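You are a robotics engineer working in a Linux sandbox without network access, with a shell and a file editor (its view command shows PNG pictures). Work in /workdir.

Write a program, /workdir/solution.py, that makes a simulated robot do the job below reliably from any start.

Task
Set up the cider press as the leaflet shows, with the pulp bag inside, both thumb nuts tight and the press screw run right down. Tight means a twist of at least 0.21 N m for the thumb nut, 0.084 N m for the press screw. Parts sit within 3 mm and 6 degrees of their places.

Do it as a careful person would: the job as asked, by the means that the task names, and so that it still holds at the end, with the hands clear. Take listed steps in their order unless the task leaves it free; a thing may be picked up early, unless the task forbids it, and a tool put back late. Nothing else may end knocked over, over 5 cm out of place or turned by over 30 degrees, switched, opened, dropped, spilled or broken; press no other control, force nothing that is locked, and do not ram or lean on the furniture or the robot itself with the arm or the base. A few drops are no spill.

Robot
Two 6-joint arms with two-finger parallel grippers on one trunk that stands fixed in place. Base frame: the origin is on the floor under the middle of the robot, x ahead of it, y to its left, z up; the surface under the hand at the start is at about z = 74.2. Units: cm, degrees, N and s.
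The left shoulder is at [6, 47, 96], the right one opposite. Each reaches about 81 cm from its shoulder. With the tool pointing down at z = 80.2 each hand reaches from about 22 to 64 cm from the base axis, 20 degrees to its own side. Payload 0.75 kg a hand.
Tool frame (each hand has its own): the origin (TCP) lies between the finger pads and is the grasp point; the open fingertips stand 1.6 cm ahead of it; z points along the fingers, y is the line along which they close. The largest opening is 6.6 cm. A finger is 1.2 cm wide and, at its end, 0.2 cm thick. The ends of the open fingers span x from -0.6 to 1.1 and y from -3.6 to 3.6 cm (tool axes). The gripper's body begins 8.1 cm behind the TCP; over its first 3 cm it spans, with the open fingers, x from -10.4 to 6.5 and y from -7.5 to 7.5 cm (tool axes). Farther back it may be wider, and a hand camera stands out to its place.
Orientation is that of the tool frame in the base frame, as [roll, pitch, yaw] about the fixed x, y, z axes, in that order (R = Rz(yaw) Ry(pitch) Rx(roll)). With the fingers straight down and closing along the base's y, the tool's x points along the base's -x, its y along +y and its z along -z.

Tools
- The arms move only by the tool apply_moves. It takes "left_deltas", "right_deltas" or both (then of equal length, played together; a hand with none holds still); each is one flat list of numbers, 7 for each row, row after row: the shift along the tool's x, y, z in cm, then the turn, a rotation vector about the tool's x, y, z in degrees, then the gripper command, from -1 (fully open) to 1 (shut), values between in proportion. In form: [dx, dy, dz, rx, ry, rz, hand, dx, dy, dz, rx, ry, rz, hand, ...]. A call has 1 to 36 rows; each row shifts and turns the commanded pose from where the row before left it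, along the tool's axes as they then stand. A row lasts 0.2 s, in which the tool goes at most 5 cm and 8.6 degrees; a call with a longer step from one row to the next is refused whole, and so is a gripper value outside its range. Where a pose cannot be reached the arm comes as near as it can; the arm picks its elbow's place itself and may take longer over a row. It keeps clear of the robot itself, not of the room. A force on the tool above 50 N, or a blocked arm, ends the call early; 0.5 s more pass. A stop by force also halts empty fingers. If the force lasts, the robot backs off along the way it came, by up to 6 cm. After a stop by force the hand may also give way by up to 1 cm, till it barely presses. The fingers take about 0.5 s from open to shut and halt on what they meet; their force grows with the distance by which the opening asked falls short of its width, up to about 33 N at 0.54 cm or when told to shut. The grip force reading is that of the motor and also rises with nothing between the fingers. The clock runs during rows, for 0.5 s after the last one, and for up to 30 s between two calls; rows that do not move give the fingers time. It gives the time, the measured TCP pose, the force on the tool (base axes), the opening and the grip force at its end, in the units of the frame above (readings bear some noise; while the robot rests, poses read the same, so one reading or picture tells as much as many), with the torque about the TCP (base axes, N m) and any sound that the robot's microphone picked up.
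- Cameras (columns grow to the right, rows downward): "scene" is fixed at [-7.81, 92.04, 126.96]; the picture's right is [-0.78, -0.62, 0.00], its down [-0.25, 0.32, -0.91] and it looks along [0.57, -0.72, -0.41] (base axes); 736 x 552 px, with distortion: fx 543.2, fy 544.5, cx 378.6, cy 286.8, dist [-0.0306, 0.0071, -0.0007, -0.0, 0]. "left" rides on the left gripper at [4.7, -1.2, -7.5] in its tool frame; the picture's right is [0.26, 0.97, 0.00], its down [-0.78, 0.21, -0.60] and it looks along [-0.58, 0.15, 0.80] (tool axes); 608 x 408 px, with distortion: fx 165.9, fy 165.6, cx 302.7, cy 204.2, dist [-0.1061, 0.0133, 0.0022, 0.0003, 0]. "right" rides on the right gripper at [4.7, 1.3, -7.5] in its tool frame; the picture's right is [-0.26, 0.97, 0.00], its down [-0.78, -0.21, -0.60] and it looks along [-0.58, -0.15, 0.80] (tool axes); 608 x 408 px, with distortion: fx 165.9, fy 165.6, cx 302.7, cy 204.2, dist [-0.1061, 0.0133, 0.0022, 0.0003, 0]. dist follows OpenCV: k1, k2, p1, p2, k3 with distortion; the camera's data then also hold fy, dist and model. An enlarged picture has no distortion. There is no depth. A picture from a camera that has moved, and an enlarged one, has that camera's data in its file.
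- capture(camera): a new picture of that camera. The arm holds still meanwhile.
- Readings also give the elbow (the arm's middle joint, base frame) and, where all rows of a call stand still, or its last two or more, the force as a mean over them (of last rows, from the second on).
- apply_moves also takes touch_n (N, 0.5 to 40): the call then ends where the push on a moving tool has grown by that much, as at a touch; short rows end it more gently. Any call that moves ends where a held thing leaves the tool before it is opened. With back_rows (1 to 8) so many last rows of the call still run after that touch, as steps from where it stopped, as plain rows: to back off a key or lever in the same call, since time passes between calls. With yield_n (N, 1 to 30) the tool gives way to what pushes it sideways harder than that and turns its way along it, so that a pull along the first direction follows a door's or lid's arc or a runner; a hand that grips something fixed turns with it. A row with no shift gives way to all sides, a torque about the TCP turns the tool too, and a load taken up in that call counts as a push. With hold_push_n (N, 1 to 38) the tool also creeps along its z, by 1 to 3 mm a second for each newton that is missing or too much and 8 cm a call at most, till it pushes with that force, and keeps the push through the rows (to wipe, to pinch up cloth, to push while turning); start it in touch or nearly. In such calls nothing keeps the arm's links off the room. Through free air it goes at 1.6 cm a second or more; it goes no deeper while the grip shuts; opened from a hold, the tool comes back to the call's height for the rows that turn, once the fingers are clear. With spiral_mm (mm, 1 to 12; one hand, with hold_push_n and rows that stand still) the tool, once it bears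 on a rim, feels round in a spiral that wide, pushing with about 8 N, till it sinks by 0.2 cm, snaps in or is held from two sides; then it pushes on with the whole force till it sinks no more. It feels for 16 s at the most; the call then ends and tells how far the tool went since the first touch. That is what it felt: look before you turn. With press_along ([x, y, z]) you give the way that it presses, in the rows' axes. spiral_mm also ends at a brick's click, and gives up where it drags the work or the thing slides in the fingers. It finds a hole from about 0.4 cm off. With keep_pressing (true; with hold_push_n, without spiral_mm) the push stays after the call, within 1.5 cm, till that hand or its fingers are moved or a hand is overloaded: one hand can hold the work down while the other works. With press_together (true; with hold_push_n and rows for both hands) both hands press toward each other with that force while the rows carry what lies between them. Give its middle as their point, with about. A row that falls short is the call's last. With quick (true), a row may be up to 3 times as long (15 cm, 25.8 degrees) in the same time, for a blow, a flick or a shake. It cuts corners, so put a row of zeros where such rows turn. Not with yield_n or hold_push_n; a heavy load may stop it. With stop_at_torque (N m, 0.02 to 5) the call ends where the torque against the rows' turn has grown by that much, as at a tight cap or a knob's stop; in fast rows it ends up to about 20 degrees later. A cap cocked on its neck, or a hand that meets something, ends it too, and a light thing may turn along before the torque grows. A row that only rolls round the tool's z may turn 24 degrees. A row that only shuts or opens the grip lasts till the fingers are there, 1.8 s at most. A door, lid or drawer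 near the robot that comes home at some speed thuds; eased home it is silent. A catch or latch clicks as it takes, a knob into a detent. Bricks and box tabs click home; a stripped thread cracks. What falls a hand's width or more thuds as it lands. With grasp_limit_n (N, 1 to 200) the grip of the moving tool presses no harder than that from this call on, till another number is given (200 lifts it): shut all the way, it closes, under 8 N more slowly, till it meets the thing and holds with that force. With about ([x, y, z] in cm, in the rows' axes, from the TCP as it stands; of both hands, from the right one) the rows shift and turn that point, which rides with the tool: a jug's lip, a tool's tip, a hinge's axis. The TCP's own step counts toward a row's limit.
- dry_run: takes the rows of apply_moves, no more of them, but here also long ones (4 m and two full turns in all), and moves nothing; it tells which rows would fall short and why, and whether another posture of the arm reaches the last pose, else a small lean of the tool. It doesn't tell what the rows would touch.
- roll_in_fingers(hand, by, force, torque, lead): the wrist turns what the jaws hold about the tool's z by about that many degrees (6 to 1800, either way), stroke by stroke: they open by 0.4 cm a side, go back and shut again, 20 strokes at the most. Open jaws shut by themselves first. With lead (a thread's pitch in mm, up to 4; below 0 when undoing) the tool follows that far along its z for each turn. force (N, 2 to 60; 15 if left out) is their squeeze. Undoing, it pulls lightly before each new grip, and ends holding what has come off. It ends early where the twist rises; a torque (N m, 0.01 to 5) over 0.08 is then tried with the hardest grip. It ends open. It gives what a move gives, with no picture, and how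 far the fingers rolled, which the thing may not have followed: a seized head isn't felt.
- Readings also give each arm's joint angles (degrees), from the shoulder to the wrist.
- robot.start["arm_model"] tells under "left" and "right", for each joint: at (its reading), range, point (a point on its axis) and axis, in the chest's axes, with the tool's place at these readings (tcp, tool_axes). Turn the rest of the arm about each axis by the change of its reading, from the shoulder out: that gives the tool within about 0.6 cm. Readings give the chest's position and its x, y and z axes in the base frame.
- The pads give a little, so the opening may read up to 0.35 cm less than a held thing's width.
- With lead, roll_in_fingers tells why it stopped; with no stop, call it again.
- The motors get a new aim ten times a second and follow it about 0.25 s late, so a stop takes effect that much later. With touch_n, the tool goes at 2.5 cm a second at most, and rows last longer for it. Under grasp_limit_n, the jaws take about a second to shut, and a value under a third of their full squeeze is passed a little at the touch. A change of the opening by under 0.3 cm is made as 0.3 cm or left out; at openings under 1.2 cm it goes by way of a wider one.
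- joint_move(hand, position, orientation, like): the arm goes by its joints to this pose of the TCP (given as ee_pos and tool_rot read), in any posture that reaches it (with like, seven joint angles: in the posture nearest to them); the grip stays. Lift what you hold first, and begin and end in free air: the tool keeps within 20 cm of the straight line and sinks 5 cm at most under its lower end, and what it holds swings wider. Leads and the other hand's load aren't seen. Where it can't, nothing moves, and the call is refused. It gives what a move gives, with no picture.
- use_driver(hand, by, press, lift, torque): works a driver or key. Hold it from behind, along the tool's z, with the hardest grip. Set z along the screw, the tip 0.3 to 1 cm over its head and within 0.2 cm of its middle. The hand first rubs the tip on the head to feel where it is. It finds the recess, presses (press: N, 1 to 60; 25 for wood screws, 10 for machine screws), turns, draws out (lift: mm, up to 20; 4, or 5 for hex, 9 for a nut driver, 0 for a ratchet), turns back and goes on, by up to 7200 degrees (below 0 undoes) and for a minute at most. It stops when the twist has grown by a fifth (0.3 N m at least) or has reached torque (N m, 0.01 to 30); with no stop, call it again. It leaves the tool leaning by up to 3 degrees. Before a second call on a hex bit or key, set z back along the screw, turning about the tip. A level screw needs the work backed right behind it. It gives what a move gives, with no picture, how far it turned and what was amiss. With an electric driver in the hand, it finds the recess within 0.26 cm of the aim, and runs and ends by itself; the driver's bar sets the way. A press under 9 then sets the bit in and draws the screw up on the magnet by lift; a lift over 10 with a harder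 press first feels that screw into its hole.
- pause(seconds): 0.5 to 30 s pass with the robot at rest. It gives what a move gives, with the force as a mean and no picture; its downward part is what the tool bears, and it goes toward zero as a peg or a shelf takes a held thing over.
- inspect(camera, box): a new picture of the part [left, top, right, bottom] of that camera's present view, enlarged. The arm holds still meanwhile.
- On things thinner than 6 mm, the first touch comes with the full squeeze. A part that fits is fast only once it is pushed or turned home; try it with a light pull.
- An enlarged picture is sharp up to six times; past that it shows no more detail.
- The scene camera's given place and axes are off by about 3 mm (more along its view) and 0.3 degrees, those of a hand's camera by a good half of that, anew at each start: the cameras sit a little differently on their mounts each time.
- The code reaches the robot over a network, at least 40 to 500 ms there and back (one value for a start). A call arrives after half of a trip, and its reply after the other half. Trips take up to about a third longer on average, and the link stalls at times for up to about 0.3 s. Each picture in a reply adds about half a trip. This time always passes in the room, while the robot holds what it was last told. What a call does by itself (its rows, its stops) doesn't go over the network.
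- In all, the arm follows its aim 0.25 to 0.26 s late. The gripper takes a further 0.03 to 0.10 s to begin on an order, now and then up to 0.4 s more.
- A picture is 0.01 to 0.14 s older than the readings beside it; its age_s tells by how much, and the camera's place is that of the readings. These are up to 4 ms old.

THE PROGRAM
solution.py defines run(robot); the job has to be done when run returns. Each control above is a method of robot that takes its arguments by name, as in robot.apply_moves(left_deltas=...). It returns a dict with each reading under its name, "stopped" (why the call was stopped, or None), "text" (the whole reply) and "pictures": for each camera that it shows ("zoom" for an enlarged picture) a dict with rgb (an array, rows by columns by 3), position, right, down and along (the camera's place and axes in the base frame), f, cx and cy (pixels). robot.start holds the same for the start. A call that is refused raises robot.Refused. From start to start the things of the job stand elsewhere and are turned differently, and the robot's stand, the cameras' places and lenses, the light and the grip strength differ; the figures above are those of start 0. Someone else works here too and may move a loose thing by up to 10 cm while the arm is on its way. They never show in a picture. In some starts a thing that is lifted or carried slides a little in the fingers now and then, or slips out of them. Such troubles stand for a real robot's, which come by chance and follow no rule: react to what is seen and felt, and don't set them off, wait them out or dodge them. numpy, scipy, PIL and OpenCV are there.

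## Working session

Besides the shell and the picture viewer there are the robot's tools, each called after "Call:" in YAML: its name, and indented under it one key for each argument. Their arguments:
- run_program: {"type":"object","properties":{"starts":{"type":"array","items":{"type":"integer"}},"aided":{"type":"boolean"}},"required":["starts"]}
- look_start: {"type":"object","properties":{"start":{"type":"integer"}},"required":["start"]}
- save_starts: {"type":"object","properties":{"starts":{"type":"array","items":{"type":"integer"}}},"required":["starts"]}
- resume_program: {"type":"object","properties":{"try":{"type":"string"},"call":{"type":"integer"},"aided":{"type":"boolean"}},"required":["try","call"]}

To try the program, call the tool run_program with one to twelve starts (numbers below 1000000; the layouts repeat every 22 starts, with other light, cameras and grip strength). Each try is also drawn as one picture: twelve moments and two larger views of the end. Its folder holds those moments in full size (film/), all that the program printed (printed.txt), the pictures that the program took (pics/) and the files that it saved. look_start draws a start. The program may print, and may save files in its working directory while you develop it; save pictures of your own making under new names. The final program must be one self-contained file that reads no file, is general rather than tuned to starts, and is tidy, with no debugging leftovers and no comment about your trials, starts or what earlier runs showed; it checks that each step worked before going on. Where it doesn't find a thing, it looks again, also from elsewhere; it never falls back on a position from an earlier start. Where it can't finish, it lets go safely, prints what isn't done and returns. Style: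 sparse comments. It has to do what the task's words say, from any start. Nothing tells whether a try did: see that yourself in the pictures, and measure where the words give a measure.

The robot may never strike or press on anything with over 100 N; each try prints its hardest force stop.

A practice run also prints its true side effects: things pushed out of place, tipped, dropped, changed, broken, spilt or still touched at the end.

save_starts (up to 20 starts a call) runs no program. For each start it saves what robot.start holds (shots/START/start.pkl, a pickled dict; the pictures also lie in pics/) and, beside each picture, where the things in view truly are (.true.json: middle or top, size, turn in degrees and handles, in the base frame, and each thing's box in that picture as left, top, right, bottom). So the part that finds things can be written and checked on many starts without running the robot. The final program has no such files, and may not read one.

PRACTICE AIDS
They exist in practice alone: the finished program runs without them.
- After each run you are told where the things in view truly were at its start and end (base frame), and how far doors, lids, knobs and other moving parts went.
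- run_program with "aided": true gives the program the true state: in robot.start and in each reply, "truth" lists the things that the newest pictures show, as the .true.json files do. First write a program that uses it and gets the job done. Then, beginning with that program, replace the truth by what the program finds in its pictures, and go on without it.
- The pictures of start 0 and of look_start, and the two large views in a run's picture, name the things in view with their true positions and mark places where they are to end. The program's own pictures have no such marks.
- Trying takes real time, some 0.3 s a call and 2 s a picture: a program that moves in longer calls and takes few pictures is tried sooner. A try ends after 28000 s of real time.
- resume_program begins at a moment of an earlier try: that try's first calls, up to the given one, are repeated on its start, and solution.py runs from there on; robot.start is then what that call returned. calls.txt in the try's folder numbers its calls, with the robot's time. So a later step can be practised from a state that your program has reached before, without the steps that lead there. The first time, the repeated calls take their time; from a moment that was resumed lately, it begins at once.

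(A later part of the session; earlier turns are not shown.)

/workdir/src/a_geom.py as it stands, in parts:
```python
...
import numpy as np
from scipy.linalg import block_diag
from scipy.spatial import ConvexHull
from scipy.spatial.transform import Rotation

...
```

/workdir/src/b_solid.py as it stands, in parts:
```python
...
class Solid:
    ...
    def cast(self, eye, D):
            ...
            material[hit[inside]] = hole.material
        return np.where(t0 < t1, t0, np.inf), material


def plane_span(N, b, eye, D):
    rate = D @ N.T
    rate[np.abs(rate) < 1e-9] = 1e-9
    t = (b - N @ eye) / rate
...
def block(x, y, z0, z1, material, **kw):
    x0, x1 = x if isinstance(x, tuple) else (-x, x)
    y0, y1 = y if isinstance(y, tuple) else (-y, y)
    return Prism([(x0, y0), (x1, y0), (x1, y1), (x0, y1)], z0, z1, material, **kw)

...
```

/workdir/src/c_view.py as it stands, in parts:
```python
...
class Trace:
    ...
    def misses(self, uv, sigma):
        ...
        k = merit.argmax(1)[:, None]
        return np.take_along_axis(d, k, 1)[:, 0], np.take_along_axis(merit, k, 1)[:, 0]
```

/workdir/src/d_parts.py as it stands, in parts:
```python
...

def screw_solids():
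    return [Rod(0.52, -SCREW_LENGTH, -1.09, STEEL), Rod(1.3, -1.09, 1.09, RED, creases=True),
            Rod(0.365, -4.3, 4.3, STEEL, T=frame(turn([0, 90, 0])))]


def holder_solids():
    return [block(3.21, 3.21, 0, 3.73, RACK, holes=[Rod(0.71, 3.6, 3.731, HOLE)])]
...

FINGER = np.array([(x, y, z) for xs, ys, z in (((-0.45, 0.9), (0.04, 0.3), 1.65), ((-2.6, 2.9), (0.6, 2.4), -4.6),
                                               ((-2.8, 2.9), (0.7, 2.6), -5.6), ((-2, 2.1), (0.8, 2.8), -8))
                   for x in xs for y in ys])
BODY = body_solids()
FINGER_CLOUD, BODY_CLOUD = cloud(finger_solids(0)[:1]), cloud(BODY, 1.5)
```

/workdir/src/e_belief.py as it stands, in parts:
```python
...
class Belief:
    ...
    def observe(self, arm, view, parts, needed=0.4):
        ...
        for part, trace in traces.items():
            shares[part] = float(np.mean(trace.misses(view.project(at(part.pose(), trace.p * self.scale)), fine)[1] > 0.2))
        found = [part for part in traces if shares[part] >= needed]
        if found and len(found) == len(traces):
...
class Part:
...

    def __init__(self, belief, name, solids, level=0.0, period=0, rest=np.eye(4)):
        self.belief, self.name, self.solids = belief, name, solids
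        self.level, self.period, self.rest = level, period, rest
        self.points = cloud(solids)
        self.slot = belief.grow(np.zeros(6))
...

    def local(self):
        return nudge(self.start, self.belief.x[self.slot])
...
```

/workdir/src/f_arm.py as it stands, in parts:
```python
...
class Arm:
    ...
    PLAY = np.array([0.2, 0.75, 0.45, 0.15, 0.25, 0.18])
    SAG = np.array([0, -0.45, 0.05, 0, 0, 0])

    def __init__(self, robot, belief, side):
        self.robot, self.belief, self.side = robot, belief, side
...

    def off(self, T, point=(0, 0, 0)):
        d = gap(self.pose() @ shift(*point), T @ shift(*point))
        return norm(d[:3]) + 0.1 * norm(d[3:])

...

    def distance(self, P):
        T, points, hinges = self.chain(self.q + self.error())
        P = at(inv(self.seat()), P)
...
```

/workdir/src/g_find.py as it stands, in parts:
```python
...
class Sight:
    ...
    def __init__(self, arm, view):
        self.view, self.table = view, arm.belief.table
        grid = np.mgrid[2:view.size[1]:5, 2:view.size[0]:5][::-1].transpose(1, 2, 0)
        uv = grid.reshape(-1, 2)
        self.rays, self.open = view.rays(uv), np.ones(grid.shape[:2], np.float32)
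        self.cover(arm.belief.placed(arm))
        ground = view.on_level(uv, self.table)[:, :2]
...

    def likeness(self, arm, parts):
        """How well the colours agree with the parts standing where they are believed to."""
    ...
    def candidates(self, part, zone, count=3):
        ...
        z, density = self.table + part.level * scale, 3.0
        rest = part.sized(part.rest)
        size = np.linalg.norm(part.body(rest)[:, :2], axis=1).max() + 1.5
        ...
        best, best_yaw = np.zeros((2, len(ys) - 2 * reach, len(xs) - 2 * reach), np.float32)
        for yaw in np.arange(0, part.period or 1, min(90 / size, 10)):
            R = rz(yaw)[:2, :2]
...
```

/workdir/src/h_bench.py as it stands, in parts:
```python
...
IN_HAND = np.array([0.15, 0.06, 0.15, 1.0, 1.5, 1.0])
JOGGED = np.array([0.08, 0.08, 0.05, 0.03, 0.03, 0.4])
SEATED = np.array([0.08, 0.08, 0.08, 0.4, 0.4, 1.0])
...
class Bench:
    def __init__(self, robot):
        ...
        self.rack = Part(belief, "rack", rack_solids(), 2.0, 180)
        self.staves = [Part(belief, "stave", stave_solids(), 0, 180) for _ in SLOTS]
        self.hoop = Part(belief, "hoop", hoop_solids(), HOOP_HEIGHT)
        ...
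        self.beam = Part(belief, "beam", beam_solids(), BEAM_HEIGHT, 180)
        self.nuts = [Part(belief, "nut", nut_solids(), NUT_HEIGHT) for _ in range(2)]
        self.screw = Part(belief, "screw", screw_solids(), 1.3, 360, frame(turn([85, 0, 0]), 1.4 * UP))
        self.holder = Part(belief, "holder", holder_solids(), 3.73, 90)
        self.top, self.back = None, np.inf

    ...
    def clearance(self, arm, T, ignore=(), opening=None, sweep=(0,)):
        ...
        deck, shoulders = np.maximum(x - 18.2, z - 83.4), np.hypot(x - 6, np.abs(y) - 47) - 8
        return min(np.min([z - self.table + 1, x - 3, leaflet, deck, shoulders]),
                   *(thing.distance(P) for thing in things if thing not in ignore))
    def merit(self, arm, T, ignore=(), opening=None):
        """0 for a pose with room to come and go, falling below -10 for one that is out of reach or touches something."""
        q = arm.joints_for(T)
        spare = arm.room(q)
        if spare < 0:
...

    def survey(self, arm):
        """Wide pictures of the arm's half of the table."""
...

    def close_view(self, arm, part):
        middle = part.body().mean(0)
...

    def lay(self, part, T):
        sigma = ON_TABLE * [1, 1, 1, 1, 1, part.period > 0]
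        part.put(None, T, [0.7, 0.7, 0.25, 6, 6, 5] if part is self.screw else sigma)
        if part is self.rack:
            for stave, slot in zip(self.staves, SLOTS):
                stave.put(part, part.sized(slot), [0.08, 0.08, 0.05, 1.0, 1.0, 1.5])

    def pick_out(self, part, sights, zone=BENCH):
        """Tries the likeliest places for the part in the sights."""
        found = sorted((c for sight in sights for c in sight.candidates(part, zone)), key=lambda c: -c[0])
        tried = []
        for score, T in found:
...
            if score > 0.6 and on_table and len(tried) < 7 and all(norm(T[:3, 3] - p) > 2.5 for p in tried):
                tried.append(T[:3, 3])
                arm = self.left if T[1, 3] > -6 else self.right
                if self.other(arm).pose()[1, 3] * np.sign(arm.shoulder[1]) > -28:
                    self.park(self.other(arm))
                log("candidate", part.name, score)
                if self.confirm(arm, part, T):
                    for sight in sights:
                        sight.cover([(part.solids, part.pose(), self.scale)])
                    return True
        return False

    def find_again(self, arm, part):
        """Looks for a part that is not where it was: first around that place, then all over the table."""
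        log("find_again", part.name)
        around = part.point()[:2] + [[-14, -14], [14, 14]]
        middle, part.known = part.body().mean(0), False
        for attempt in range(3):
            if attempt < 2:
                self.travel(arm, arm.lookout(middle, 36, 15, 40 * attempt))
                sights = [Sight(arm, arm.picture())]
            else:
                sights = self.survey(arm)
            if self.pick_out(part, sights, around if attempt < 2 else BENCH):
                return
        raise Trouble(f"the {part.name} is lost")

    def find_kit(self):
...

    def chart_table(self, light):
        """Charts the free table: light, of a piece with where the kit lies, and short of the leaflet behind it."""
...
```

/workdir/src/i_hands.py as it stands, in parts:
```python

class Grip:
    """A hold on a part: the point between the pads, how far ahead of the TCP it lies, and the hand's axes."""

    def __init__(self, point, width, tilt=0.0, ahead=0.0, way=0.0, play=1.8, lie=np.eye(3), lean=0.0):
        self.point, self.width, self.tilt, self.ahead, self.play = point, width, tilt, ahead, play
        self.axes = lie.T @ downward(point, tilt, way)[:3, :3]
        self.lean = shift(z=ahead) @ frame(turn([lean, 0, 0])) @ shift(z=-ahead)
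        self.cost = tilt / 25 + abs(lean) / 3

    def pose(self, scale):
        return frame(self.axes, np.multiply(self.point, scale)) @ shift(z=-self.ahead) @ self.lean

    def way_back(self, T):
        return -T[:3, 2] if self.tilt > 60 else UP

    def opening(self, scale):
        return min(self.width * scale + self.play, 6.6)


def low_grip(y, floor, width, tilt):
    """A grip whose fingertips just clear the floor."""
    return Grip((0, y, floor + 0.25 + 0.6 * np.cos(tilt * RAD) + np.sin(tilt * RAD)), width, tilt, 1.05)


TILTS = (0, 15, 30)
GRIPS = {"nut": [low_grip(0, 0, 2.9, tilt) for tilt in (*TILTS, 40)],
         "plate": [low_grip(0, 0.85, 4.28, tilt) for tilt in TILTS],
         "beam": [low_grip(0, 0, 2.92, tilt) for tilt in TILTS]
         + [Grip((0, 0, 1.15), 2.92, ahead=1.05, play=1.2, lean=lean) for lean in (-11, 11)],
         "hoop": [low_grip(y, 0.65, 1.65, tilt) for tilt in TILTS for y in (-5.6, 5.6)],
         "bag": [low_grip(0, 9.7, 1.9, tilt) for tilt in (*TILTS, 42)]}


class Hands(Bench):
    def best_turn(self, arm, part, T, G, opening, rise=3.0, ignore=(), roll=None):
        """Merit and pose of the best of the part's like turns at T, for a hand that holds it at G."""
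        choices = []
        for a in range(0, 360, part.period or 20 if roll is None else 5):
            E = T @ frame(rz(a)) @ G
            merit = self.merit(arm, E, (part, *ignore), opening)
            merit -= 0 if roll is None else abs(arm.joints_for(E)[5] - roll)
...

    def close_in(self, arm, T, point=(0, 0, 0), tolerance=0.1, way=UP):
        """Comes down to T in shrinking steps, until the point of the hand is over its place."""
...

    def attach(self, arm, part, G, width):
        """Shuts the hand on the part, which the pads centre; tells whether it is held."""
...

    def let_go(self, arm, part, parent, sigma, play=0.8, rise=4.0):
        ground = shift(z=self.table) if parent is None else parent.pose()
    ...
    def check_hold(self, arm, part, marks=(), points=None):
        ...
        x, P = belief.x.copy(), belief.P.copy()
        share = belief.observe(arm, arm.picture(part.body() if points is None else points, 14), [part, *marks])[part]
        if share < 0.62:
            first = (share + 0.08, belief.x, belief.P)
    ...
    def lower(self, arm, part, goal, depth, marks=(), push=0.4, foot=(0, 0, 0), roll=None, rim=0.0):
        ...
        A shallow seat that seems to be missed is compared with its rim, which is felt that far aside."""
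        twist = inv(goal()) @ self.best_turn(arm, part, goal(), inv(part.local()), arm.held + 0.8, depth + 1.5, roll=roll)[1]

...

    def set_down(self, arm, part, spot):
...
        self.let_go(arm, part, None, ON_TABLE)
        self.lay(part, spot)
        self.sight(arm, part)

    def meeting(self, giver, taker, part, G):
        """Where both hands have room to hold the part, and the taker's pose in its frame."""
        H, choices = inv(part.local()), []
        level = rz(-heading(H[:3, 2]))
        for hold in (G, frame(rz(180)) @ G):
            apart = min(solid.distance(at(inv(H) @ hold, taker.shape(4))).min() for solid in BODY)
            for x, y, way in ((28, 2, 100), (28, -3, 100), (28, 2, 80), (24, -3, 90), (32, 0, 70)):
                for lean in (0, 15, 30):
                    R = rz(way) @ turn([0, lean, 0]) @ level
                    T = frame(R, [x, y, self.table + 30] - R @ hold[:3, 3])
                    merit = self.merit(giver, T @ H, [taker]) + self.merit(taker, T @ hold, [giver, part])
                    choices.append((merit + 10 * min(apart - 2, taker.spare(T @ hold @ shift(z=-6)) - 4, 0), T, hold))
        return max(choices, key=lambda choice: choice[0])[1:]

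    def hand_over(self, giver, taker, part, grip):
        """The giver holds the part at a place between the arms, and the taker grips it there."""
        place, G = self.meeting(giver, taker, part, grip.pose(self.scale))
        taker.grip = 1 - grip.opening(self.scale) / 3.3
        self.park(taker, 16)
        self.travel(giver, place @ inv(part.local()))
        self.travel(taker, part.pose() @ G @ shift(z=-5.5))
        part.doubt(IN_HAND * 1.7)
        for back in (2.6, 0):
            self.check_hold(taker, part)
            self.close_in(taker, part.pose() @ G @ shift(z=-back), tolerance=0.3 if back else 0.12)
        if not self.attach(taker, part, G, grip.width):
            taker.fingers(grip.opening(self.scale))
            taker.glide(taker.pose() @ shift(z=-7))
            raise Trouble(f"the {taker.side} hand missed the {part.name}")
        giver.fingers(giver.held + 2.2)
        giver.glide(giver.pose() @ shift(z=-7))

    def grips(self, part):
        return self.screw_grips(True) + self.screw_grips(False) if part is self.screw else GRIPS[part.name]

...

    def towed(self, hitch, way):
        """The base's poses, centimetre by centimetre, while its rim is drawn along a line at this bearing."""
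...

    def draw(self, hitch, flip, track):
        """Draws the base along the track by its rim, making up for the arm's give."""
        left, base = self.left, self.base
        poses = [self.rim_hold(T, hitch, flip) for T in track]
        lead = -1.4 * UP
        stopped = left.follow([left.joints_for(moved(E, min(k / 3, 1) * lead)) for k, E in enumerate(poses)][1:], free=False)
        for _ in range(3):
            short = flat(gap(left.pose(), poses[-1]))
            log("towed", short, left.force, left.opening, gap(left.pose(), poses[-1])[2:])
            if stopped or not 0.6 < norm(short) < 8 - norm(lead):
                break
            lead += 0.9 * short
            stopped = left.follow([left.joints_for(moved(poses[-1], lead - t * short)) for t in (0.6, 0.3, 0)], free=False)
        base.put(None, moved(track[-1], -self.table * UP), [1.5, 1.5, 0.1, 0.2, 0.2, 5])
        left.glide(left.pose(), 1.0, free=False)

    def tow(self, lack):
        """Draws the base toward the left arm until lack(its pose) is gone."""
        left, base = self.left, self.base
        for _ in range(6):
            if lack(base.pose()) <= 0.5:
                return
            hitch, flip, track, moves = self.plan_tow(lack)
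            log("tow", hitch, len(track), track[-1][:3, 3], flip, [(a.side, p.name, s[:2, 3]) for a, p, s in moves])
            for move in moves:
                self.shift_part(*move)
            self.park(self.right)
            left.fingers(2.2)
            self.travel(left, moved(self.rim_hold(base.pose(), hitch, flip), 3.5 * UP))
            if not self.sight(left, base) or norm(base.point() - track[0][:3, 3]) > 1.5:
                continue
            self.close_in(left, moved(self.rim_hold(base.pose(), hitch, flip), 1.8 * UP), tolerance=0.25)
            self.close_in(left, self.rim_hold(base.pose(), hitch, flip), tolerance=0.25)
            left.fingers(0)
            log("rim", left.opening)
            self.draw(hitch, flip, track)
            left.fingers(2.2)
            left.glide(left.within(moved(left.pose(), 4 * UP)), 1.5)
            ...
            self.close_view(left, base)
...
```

View /workdir/tmp/a.png

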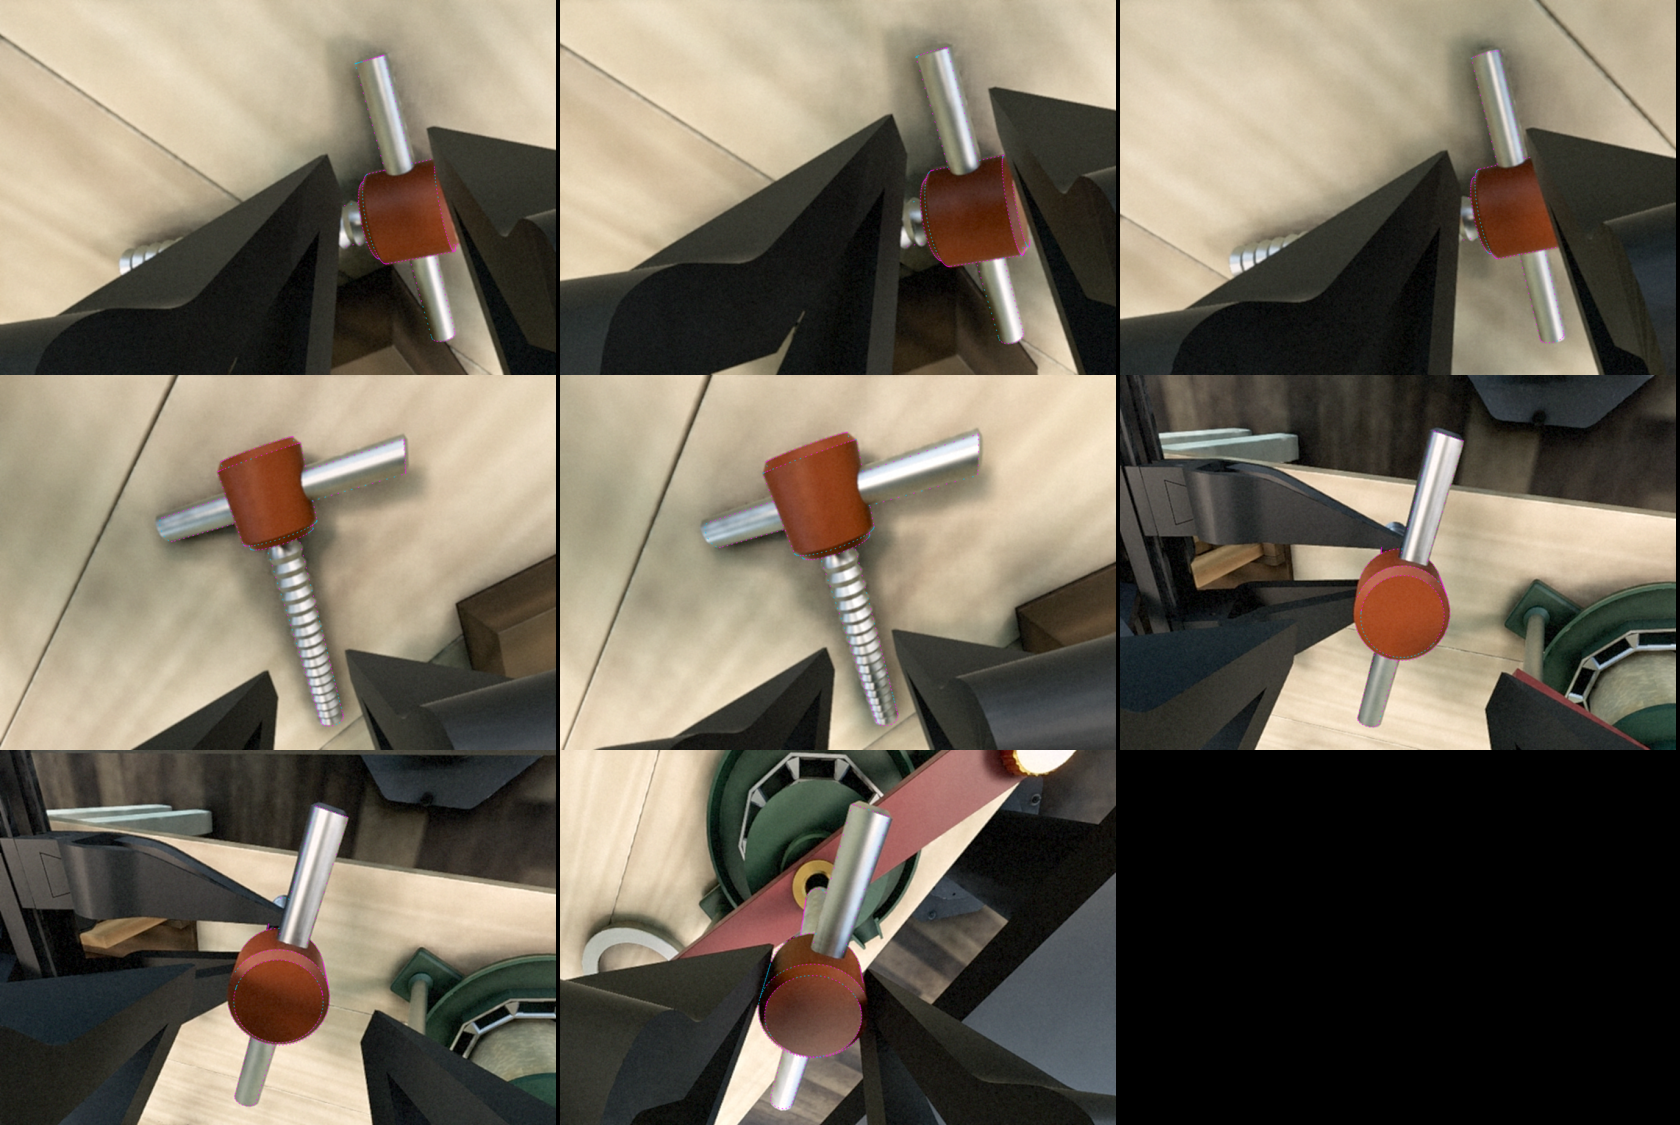

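```bash
cd /workdir && mkdir -p bak && cp -r src bak/src_020 && cat > tmp/e3.py <<'E'
import sys;sys.path.insert(0,'/workdir/dev')
from ed import *
sub('a_geom',('from scipy.spatial import ConvexHull\n','from scipy.ndimage import map_coordinates\nfrom scipy.spatial import ConvexHull\n'),('import block_diag','import block_diag, eigvalsh'))
sub('b_solid',('''        return np.where(t0 < t1, t0, np.inf), material
''','''        return np.where(t0 < t1, t0, np.inf), material

    def distance(self, P):
        outside = self.beyond(at(self.back, P))
        return np.maximum(outside, -self.holes[0].distance(P)) if self.holes else outside
'''),('''    def distance(self, P):
        return (at(self.back, P) @ self.N.T''','''    def beyond(self, P):
        return (P @ self.N.T'''),('''    def distance(self, P):
        x, y, z = at(self.back, P).T''','''    def beyond(self, P):
        x, y, z = P.T'''),
('''    x0, x1 = x if isinstance(x, tuple) else (-x, x)
    y0, y1 = y if isinstance(y, tuple) else (-y, y)
    return Prism([(x0, y0), (x1, y0), (x1, y1), (x0, y1)],''','''    return Prism([(-x, -y), (x, -y), (x, y), (-x, y)],'''))
span('d_parts','def screw_solids','def holder_solids','''def screw_solids():
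    return [Rod(1.34, -1.01, 1.01, RED, creases=True), Rod(1.155, -1.2, 1.2, RED, creases=True),
            Rod(0.6, -SCREW_LENGTH, -1.2, STEEL), Rod(0.385, -4.27, 4.27, STEEL, T=frame(turn([0, 90, 0])))]


''')
sub('d_parts',('''FINGER = np.array''','''def lying(x, y=0, spin=0, height=0.0):
    return frame(turn([x, y, 0]) @ rz(spin), height * UP)


# The ways in which a part may rest on the table, the usual one first.
RESTS = {"stave": [lying(90, height=0.48), lying(0, 90, height=1.25), lying(0)],
         "hoop": [lying(0), lying(180, height=HOOP_HEIGHT)],
         "bag": [lying(0), lying(90, height=4.24)],
         "beam": [lying(0), lying(90, height=1.46), lying(180, height=1.84)],
         "nut": [lying(0), lying(90, height=1.42)],
         "screw": [lying(85, height=1.34)]}
FINGER = np.array'''))
sub('e_belief',('''            shares[part] = float(np.mean(trace.misses(view.project(at(part.pose(), trace.p * self.scale)), fine)[1] > 0.2))
''','''            shares[part] = trace.share(view.project(at(part.pose(), trace.p * self.scale)), fine)
'''),('''level=0.0, period=0, rest=np.eye(4)):''','''level=0.0, period=0, two_ended=False):'''),
('''        self.level, self.period, self.rest = level, period, rest
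''','''        self.level, self.period, self.two_ended = level, period, two_ended
'''),
('''    def local(self):''','''    def rests(self):
        return [self.sized(rest) for rest in RESTS.get(self.name, [np.eye(4)])]

    def likes(self, step=0):
        """Turns that leave the part looking the same, or turns about its axis by this step."""
        ends = [np.eye(4)] + [self.sized(lying(180, height=self.level))] * self.two_ended
        return [end @ frame(rz(a)) for end in ends for a in range(0, 360, step or self.period or 20)]

    def relabel(self, like):
        self.start = self.local() @ like
        self.belief.x[self.slot] = 0

    def local(self):'''))
sub('c_view',('''        return np.take_along_axis(d, k, 1)[:, 0], np.take_along_axis(merit, k, 1)[:, 0]
''','''        return np.take_along_axis(d, k, 1)[:, 0], np.take_along_axis(merit, k, 1)[:, 0]

    def share(self, uv, sigma):
        """The share of the points that lie on edges; less if those facing one way do not."""
        found = self.normal[self.misses(uv, sigma)[1] > 0.2]
        share = len(found) / len(self)
        worst = eigvalsh(found.T @ found + 4 * share * np.eye(2), self.normal.T @ self.normal + 4 * np.eye(2))[0]
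        return min(share, worst + 0.2)
'''))
sub('g_find',('''        self.view, self.table = view, arm.belief.table
''','''        self.view, self.table, self.q, self.placed = view, arm.belief.table, arm.q, arm.belief.placed(arm)
'''),('self.cover(arm.belief.placed(arm))','self.cover(self.placed)'),
('rest = part.sized(part.rest)','rest = part.rests()[0]'),
('np.arange(0, part.period or 1, min','np.arange(0, (part.period or 1) if rest[2, 2] > 0.9 else 360, min'),
('''    def likeness(''','''    def odds(self, material, P):
        """From -1 to 1: how much these points look like the material rather than like what is known there."""
        view, eye = self.view, self.view.T[:3, 3]
        uv = np.mgrid[0:view.size[1]:2, 0:view.size[0]:2][::-1].transpose(1, 2, 0)
        far, known, _ = (a.reshape(uv.shape[:2]) for a in first_hit(self.placed, eye, view.rays(uv)))
        evidence = self.evidence(uv)
        rival = evidence[UNKNOWN] + sum(e * (known == m) for m, e in evidence.items())
        uv = view.project(P) / 2
        seen = view.sample(np.float32(np.minimum(far, 200)), uv) > np.linalg.norm(P - eye, axis=-1)
        return np.where(seen, view.sample((evidence[material] - rival) / (evidence[material] + rival), uv), -0.25)

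    def likeness('''))
open('/workdir/src/g_find.py','a').write('''

def likely_poses(part, volume, corner, step, rest=None, count=2):
    """Unlike poses in which the part best fills a volume of odds: resting thus on the table, or anyhow."""
    random, scale = np.random.default_rng(0), part.belief.scale
    middle = part.points.mean(0) * scale
    points = 0.85 * (random.permutation(part.points)[:60] * scale - middle)

    def score(R, p):
        P = points @ R.transpose(0, 2, 1) + p[:, None]
        return map_coordinates(volume, ((P - corner) / step).T, order=1, cval=-2).mean(0) - 0.01 * P[..., 2].min(1)

    seeds = random.choice(np.argsort(volume, None)[-1500:], 6000)
    if rest is None:
        R, free = Rotation.from_quat(random.normal(size=(6000, 4))).as_matrix(), np.ones(6)
    else:
        R, free = Rotation.from_rotvec(random.uniform(0, 2 * np.pi, (6000, 1)) * UP).as_matrix() @ rest[:3, :3], [1, 1, 0, 0, 0, 1]
    p = np.transpose(np.unravel_index(seeds, volume.shape)) * step + corner - np.einsum("nij,nj->ni", R, random.choice(points, 6000))
    if rest is not None:
        p[:, 2] = at(rest, middle)[2]
    best = score(R, p)
    for size, kept in zip(np.geomspace(1.2, 0.12, 150), np.geomspace(500, 60, 150)):
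        order = np.argsort(-best)[:int(kept)]
        R, p, best = R[order], p[order], best[order]
        d = random.normal(0, size, (len(p), 6)) * free * (random.random((len(p), 6)) < 0.6)
        turned, shifted = Rotation.from_rotvec(0.3 * d[:, 3:]).as_matrix() @ R, p + d[:, :3]
        new = score(turned, shifted)
        R[new > best], p[new > best], best = turned[new > best], shifted[new > best], np.maximum(new, best)
    found = []
    for k in np.argsort(-best):
        T = frame(R[k], p[k] - R[k] @ middle)
        if len(found) < count and all(max(part.distance([P], E) for P in part.body(T)[::3]) > 0.4 for _, E in found):
            found.append((best[k], T))
    return found
''')
sub('f_arm',('''    def off(self, T, point=(0, 0, 0)):
        d = gap(self.pose() @ shift(*point), T @ shift(*point))
''','''    def pulling(self, T, force):
        """The joint angles to ask for so that the hand stands at T while it exerts this force."""
        q = self.joints_for(T)
        tool, points, hinges = self.chain(q)
        return q + self.GIVE * (np.cross(tool[:3, 3] - points, force) * hinges).sum(1) / 100

    def off(self, T):
        d = gap(self.pose(), T)
'''),('''    SAG = np.array([0, -0.45, 0.05, 0, 0, 0])
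''','''    SAG = np.array([0, -0.45, 0.05, 0, 0, 0])
    GIVE = np.array([0.6, 0.12, 0.24, 0.6, 0.47, 0])
'''))

# ---- bench
sub('h_bench',('stave_solids(), 0, 180)','stave_solids(), STAVE_LENGTH, 180, two_ended=True)'),('nut_solids(), NUT_HEIGHT)','nut_solids(), NUT_HEIGHT, two_ended=True)'),
('screw_solids(), 1.3, 360, frame(turn([85, 0, 0]), 1.4 * UP))','screw_solids(), 1.3, 180)'),
('z - self.table + 1, x - 3','z - self.table + 0.55, x - 3'),
('self.top, self.back = None, np.inf','self.top, self.back, self.surveys = None, np.inf, 0'),
('''        q = arm.joints_for(T)
        spare = arm.room(q)''','''        q = arm.joints_for(T)
        spare = arm.room(q)'''),
('''JOGGED =''','''ANYHOW = np.array([0.5, 0.5, 0.4, 7.0, 7.0, 7.0])
NUDGED = np.array([0.5, 0.5, 0.03, 0.05, 0.05, 2.0])
JOGGED ='''))
span('h_bench','    def survey','    def close_view','''    def survey(self):
        """Wide pictures of the whole table, each time from other places."""
        sights, jog = [], 4 * bool(self.surveys) * bearing(130 * self.surveys)
        self.surveys += 1
        for arm, side in ((self.right, -1), (self.left, 1)):
            self.park(self.other(arm))
            for x, y, tilt in ((32, 10, 8), (50, 16, 38), (52, 36, 38), (31, 40, 6)):
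                self.travel(arm, arm.within(downward(jog + [x, y * side, self.table + 31], tilt)))
                sights.append(Sight(arm, arm.picture()))
        return sights

    def scout(self, point):
        """The arm that is to look at this point, with the other one out of its way."""
        arm = self.left if point[1] > -6 else self.right
        if self.other(arm).pose()[1, 3] * np.sign(arm.shoulder[1]) > -28:
            self.park(self.other(arm))
        return arm

''')
span('h_bench','    def lay','    def chart_table','''    def lay(self, part, T):
        """Takes the part to lie at T on the table."""
        if part is self.screw or not any(np.allclose(T[2], rest[2], atol=0.01) for rest in part.rests()):
            part.put(None, T, ANYHOW)
        else:
            part.put(None, T, ON_TABLE * [1, 1, 1, 1, 1, part.period > 0 or abs(T[2, 2]) < 0.9])

    def pick_out(self, part, sights, zone=BENCH):
        """Tries the likeliest places for the part in the sights."""
        found = sorted((c for sight in sights for c in sight.candidates(part, zone)), key=lambda c: -c[0])
        tried = []
        for score, T in found:
            on_table = self.top[cells(T[:3, 3] + circle(np.ptp(part.points[:, 0]) / 2 + 4, 24))].mean() > 0.25
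            if score > 0.6 and on_table and len(tried) < 7 and all(norm(T[:3, 3] - p) > 2.5 for p in tried):
                tried.append(T[:3, 3])
                log("candidate", part.name, score)
                if self.confirm(self.scout(T[:3, 3]), part, T):
                    for sight in sights:
                        sight.cover([(part.solids, part.pose(), self.scale)])
                    return True
        return False

    def guesses(self, part, sights, zone, height, step):
        """Poses for a part that may have fallen, by its colour in the sights; the likeliest first."""
        P = np.stack(np.meshgrid(*(np.arange(*ends, step) for ends in (*zone.T, (-0.2, height))), indexing="ij"), -1)
        volume = np.mean([sight.odds(part.solids[0].material, P + self.table * UP) for sight in sights], 0)
        volume[cv2.dilate(self.top, np.ones((5, 5)))[cells(P)] == 0] = -0.5
        found = [c for rest in part.rests() for c in likely_poses(part, volume, P[0, 0, 0], step, rest)]
        found = sorted(found + likely_poses(part, volume, P[0, 0, 0], step, count=4), key=lambda c: -c[0])
        log("guesses", [round(s, 2) for s, _ in found])
        return [T for score, T in found if score > found[0][0] - 0.3]

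    def trial(self, arm, part, T, sights):
        """Fits the part to all the sights from T on; gives the shares of its edges and colours that agree."""
        belief, q, results = self.belief, arm.q, []
        self.lay(part, T)
        for sight in sights + sights[:1]:
            arm.q = sight.q
            belief.fade(arm.flex, 0.5, arm.FLEX)
            share = belief.observe(arm, sight.view, [part], 0.35)[part]
            results.append((share, sight.likeness(arm, [part, *self.aboard(part)])))
        arm.q = q
        log("trial", part.name, part.body().mean(0), part.pose()[2, :3], np.round(results, 2).T.tolist())
        return np.mean(sorted(results[1:])[-3:], 0)

    def search(self, part, middle, hints=()):
        """Looks from several sides for the part near this point; tells whether it is found."""
        belief, arm, sights = self.belief, self.scout(middle), []
        ground = flat(middle) + (self.table + 2) * UP
        if not arm.load():
            arm.grip = -1.0
        for tilt, swerve in ((8, 0), (32, 75), (38, 0), (32, -75)):
            poses = [arm.lookout(ground, distance, tilt, swerve, -0.6 * swerve) for distance in (32, 38, 44)]
            T = next((T for T in poses if self.clearance(arm, T) > 3 and arm.spare(T) > 3), None)
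            if T is not None:
                self.travel(arm, T)
                sights.append(Sight(arm, arm.picture(ground + circle(16, 8))))
        zone = middle[:2] + [[-20, -20], [20, 20]]
        poses = [moved(T, -self.table * UP) for T in hints]
        if part not in self.staves:
            poses += [sight.candidates(part, zone, 1)[0][1] for sight in sights]
        if part not in (self.screw, self.hoop, self.base, self.rack):
            poses += self.guesses(part, sights, zone, 19, 0.5)
        x, P = belief.x, belief.P
        best = (0, x, P, part.parent, part.start, False)
        for T in poses:
            belief.x, belief.P = x.copy(), P.copy()
            share, likeness = self.trial(arm, part, T, sights)
            if share > 0.45 and likeness > 0.25 and share + likeness > best[0]:
                best = (share + likeness, belief.x, belief.P, None, part.start, True)
        _, belief.x, belief.P, part.parent, part.start, part.known = best
        log("search", part.name, best[0], part.body().mean(0), part.pose()[2, :3])
        return part.known

    def find_again(self, part, hints=()):
        """Looks for a part that is not where it was: first around that place, then all over the table."""
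        if self.search(part, part.body().mean(0), [part.pose(), *hints]):
            return
        sights, tried = self.survey(), []
        if part not in self.staves and self.pick_out(part, sights):
            return
        for T in self.guesses(part, sights, BENCH, 9, 0.7):
            middle = part.body(T).mean(0)
            if len(tried) < 3 and all(norm(middle - p) > 8 for p in tried):
                tried.append(middle)
                if self.search(part, middle):
                    return
        raise Trouble(f"the {part.name} is not to be found")

    def find_kit(self):
        sights = self.survey()
        P = np.mgrid[0:100, -70:80, 0:1][..., 0].transpose(1, 2, 0) + self.table * UP
        self.top = np.uint8(cv2.blur(np.float32(sum(sight.table_votes(P) for sight in sights)), (3, 3)) > 0)
        for stave, slot in zip(self.staves, SLOTS):
            stave.put(self.rack, stave.sized(slot), [0.08, 0.08, 0.05, 1.0, 1.0, 1.5])
        for part in (self.beam, self.plate, self.hoop, self.bag, *self.nuts, self.rack, self.screw):
            if not part.known and not self.pick_out(part, sights):
                raise Trouble(f"the {part.name} is not to be found")
        self.pick_out(self.holder, sights, self.screw.point()[:2] + [[-18, -18], [18, 18]])
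        self.chart_table(self.top)
        self.park(self.right)

''')

# ---- hands
span('i_hands','class Grip','    def close_in','''class Grip:
    """A hold on a part: the point between the pads, how far ahead of the TCP it lies, and the hand's axes."""

    def __init__(self, point, width, tilt=0.0, ahead=0.0, way=0.0, play=1.8, lie=np.eye(3), lean=0.0, favour=0.0):
        self.point, self.width, self.ahead, self.play = point, width, ahead, play
        self.axes = lie.T @ downward(point, tilt, way)[:3, :3]
        self.lean = shift(z=ahead) @ frame(turn([lean, 0, 0])) @ shift(z=-ahead)
        self.cost = tilt / 25 + abs(lean) / 3 - favour

    def pose(self, scale):
        return frame(self.axes, np.multiply(self.point, scale)) @ shift(z=-self.ahead) @ self.lean

    def way_back(self, T):
        across = (T @ inv(self.lean))[:3, 1]
        return -T[:3, 2] if T[2, 2] > -0.52 else unit(UP - across * across[2])

    def opening(self, scale):
        return min(self.width * scale + self.play, 6.6)


def low_grip(y, floor, width, tilt):
    """A grip whose fingertips just clear the floor."""
    return Grip((0, y, floor + 0.25 + 0.6 * np.cos(tilt * RAD) + np.sin(tilt * RAD)), width, tilt, 1.05)


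def cross_grips(rest, points, axis, width, tilts=(0, 15, 30, 45, 56)):
    """Grips from above across a limb, along this axis, of a part that rests thus."""
    return [Grip(at(inv(rest), [x, y, max(z, low_grip(0, 0, 0, tilt).point[2])]), width, tilt, 1.05,
                 heading(rest[:3, axis]) + way, 1.3, rest[:3, :3])
            for x, y, z in at(rest, points) for tilt in tilts for way in (0, 180)]


TILTS = (0, 15, 30)
# The grips by which the left hand fits each part, and all those by which a hand can take it.
GRIPS = {"stave": [Grip((0, 0, STAVE_LENGTH - 0.3), 0.96, 15, way=180, play=2.0)],
         "hoop": [low_grip(y, 0.65, 1.65, tilt) for tilt in TILTS for y in (-5.6, 5.6)],
         "bag": [low_grip(0, 9.7, 1.9, tilt) for tilt in (*TILTS, 42)],
         "plate": [low_grip(0, 0.85, 4.28, tilt) for tilt in TILTS],
         "beam": [low_grip(0, 0, 2.92, tilt) for tilt in TILTS]
         + [Grip((0, 0, 1.15), 2.92, ahead=1.05, play=1.2, lean=lean) for lean in (-11, 11)],
         "nut": [low_grip(0, 0, 2.9, 0)],
         "screw": [Grip((0, 0, 0), 2.68, ahead=0.8)]}
HANDLES = {"stave": GRIPS["stave"] + [Grip((0, 0, STAVE_LENGTH - 6.5), 0.96, 62, play=2.0, favour=6)]
           + [Grip((0, 0, STAVE_LENGTH - 0.9), width, tilt, 1.05, way, 1.3, favour=-1.5)
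              for width, way in ((0.96, 0), (2.5, 90)) for tilt in (-18, 0, 18)]
           + [grip for rest, width in zip(RESTS["stave"], (2.5, 0.96))
              for grip in cross_grips(rest, [(0, 0, z) for z in (4.5, 2.6, 1.0)], 2, width)],
           "hoop": GRIPS["hoop"] + cross_grips(RESTS["hoop"][1], [(0, 6.33, 0.6)], 0, 0.25, TILTS),
           "bag": GRIPS["bag"] + [low_grip(0, 9.7, 1.9, tilt) for tilt in (55,)],
           "plate": GRIPS["plate"] + [low_grip(0, 0.85, 4.28, 45)],
           "beam": GRIPS["beam"] + [grip for rest, width in zip(RESTS["beam"], (2.92, 1.5, 2.92))
                                    for grip in cross_grips(rest, [(-7, 0, 0.75), (7, 0, 0.75)], 0, width, (25, 45))],
           "nut": [low_grip(0, 0, 2.9, tilt) for tilt in (*TILTS, 40, 52)],
           "screw": [grip for spin in (-7, 7) for points, axis, width in (([(0, 0, z) for z in (-6, -7.5, -8.7)], 2, 1.22),
                                                                          ([(x, 0, 0) for x in (-3.1, 3.1)], 0, 0.8))
                     for grip in cross_grips(lying(85, 0, spin, 1.34), points, axis, width)]}


class Hands(Bench):
    def best_turn(self, arm, part, T, G, opening, rise=3.0, ignore=(), roll=None, step=0):
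        """Merit of the best of the part's like turns at T, for a hand that holds it at G, and that turn."""
        best = (-1000, np.eye(4))
        for like in part.likes(step):
            E = T @ like @ G
            if E[2, 2] < -0.25:
                merit = self.merit(arm, E, (part, *ignore), opening) + min(arm.spare(moved(E, rise * UP)) - 5, 0)
                merit -= 0 if roll is None else abs(arm.joints_for(E)[5] - roll) / 3
                best = max(best, (merit, like), key=lambda choice: choice[0])
        return best

    def rate(self, arm, part, T, grip):
        return self.best_turn(arm, part, T, grip.pose(self.scale), grip.opening(self.scale), ignore=self.belief.arms)[0]

    def plan_grip(self, arm, part, grips, goal=None, rise=3.0):
        """The best grip for taking the part from where it is and setting it at the goal, and the merit of taking it."""
        best = (-np.inf, -np.inf, None)
        for grip in sorted(grips, key=lambda grip: grip.cost):
            if best[0] > -1.5 - grip.cost:
                break
            merit = self.rate(arm, part, part.pose(), grip)
            score = merit - grip.cost + 3 * min(merit + 5, 0)
            if goal is not None and score > best[0]:
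                score += self.best_turn(arm, part, goal, grip.pose(self.scale), grip.width + 0.8, rise, self.belief.arms)[0]
            best = max(best, (score, merit, grip), key=lambda choice: choice[0])
        return best[1:]

''')
span('i_hands','    def attach','    def let_go','''    def shut_on(self, arm, part, width):
        arm.fingers(0)
        log("grip", part.name, arm.opening, width * self.scale)
        if not -0.65 < arm.opening - width * self.scale < (0.6 if part is self.bag else 0.35):
            raise Trouble(f"the {arm.side} hand missed the {part.name}")
        arm.held = arm.opening

    def attach(self, arm, part, grip):
        """Shuts the hand on the part, which the pads centre."""
        self.shut_on(arm, part, grip.width)
        G = grip.pose(self.scale) @ inv(grip.lean)
        slip, across = gap(G, inv(part.pose()) @ arm.pose()), G[:3, 1]
        slip = np.r_[slip[:3] - across * (slip[:3] @ across), across * (slip[3:] @ across)]
        part.put(arm, inv(nudge(G, slip)), IN_HAND)

    def sight(self, arm, part, doubt=NUDGED):
        """Checks from where the hand is that the part, and what carries it, is still there."""
        parts = [part] + [part.parent] * isinstance(part.parent, Part)
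        parts[-1].doubt(doubt * [1, 1, 1, 1, 1, parts[-1].period > 0])
        shares = self.belief.observe(arm, arm.picture(part.body(), 20), parts, 0.45)
        if shares[part] < 0.45:
            lost = parts[-1] if shares[parts[-1]] < 0.45 else part
            lost.known = False
            raise Trouble(f"the {lost.name} is not where it was")

    def pick(self, arm, part, grip):
        G, opening = grip.pose(self.scale), grip.opening(self.scale)
        merit, like = self.best_turn(arm, part, part.pose(), G, opening)
        if merit < -12:
            raise Trouble(f"the {arm.side} hand cannot get at the {part.name}")
        part.relabel(like)
        arm.grip, way = 1 - opening / 3.3, grip.way_back(part.pose() @ G)
        for back in [5 * way + 7 * UP] * (part.parent is self.rack and arm is self.right) + [5 * way]:
            self.travel(arm, arm.within(moved(part.pose() @ G, back)))
            self.sight(arm, part)
        self.close_in(arm, moved(part.pose() @ G, 2.2 * way), tolerance=0.2, way=way)
        self.sight(arm, part, JOGGED)
        self.close_in(arm, part.pose() @ G, (0, 0, 1), 0.12, way)
        if arm.off(part.pose() @ G) > 0.7:
            raise Trouble(f"the {arm.side} hand does not get down to the {part.name}")
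        on_table = part.body()[:, 2].min() < self.table + 0.5
        self.attach(arm, part, grip)
        way = self.way_up(arm, arm.pose()) if on_table else UP
        lift = next((k for k in (3.5, 7, 10) if self.clearance(arm, moved(arm.pose(), k * way)) > 0.3), 13)
        arm.glide(arm.within(moved(arm.pose(), lift * way)), 1.2)

''')
sub('i_hands',('twist = inv(goal()) @ self.best_turn(arm, part, goal(), inv(part.local()), arm.held + 0.8, depth + 1.5, roll=roll)[1]',
 'twist = self.best_turn(arm, part, goal(), inv(part.local()), arm.held + 0.8, depth + 1.5, (), roll, 5 * bool(roll))[1]'),
('''        share = belief.observe(arm, arm.picture(part.body() if points is None else points, 14), [part, *marks])[part]
''','''        share, *others = belief.observe(arm, arm.picture(part.body() if points is None else points, 14), [part, *marks]).values()
        if marks and max(others) < 0.4:
            self.base.known = False
            raise Trouble("the base is not where it was")
'''))
span('i_hands','    def set_down','    def towed','''    def set_down(self, arm, part, spot):
        self.lower(arm, part, lambda: shift(z=self.table) @ spot, 0, push=0.25)
        self.let_go(arm, part, None, ON_TABLE)
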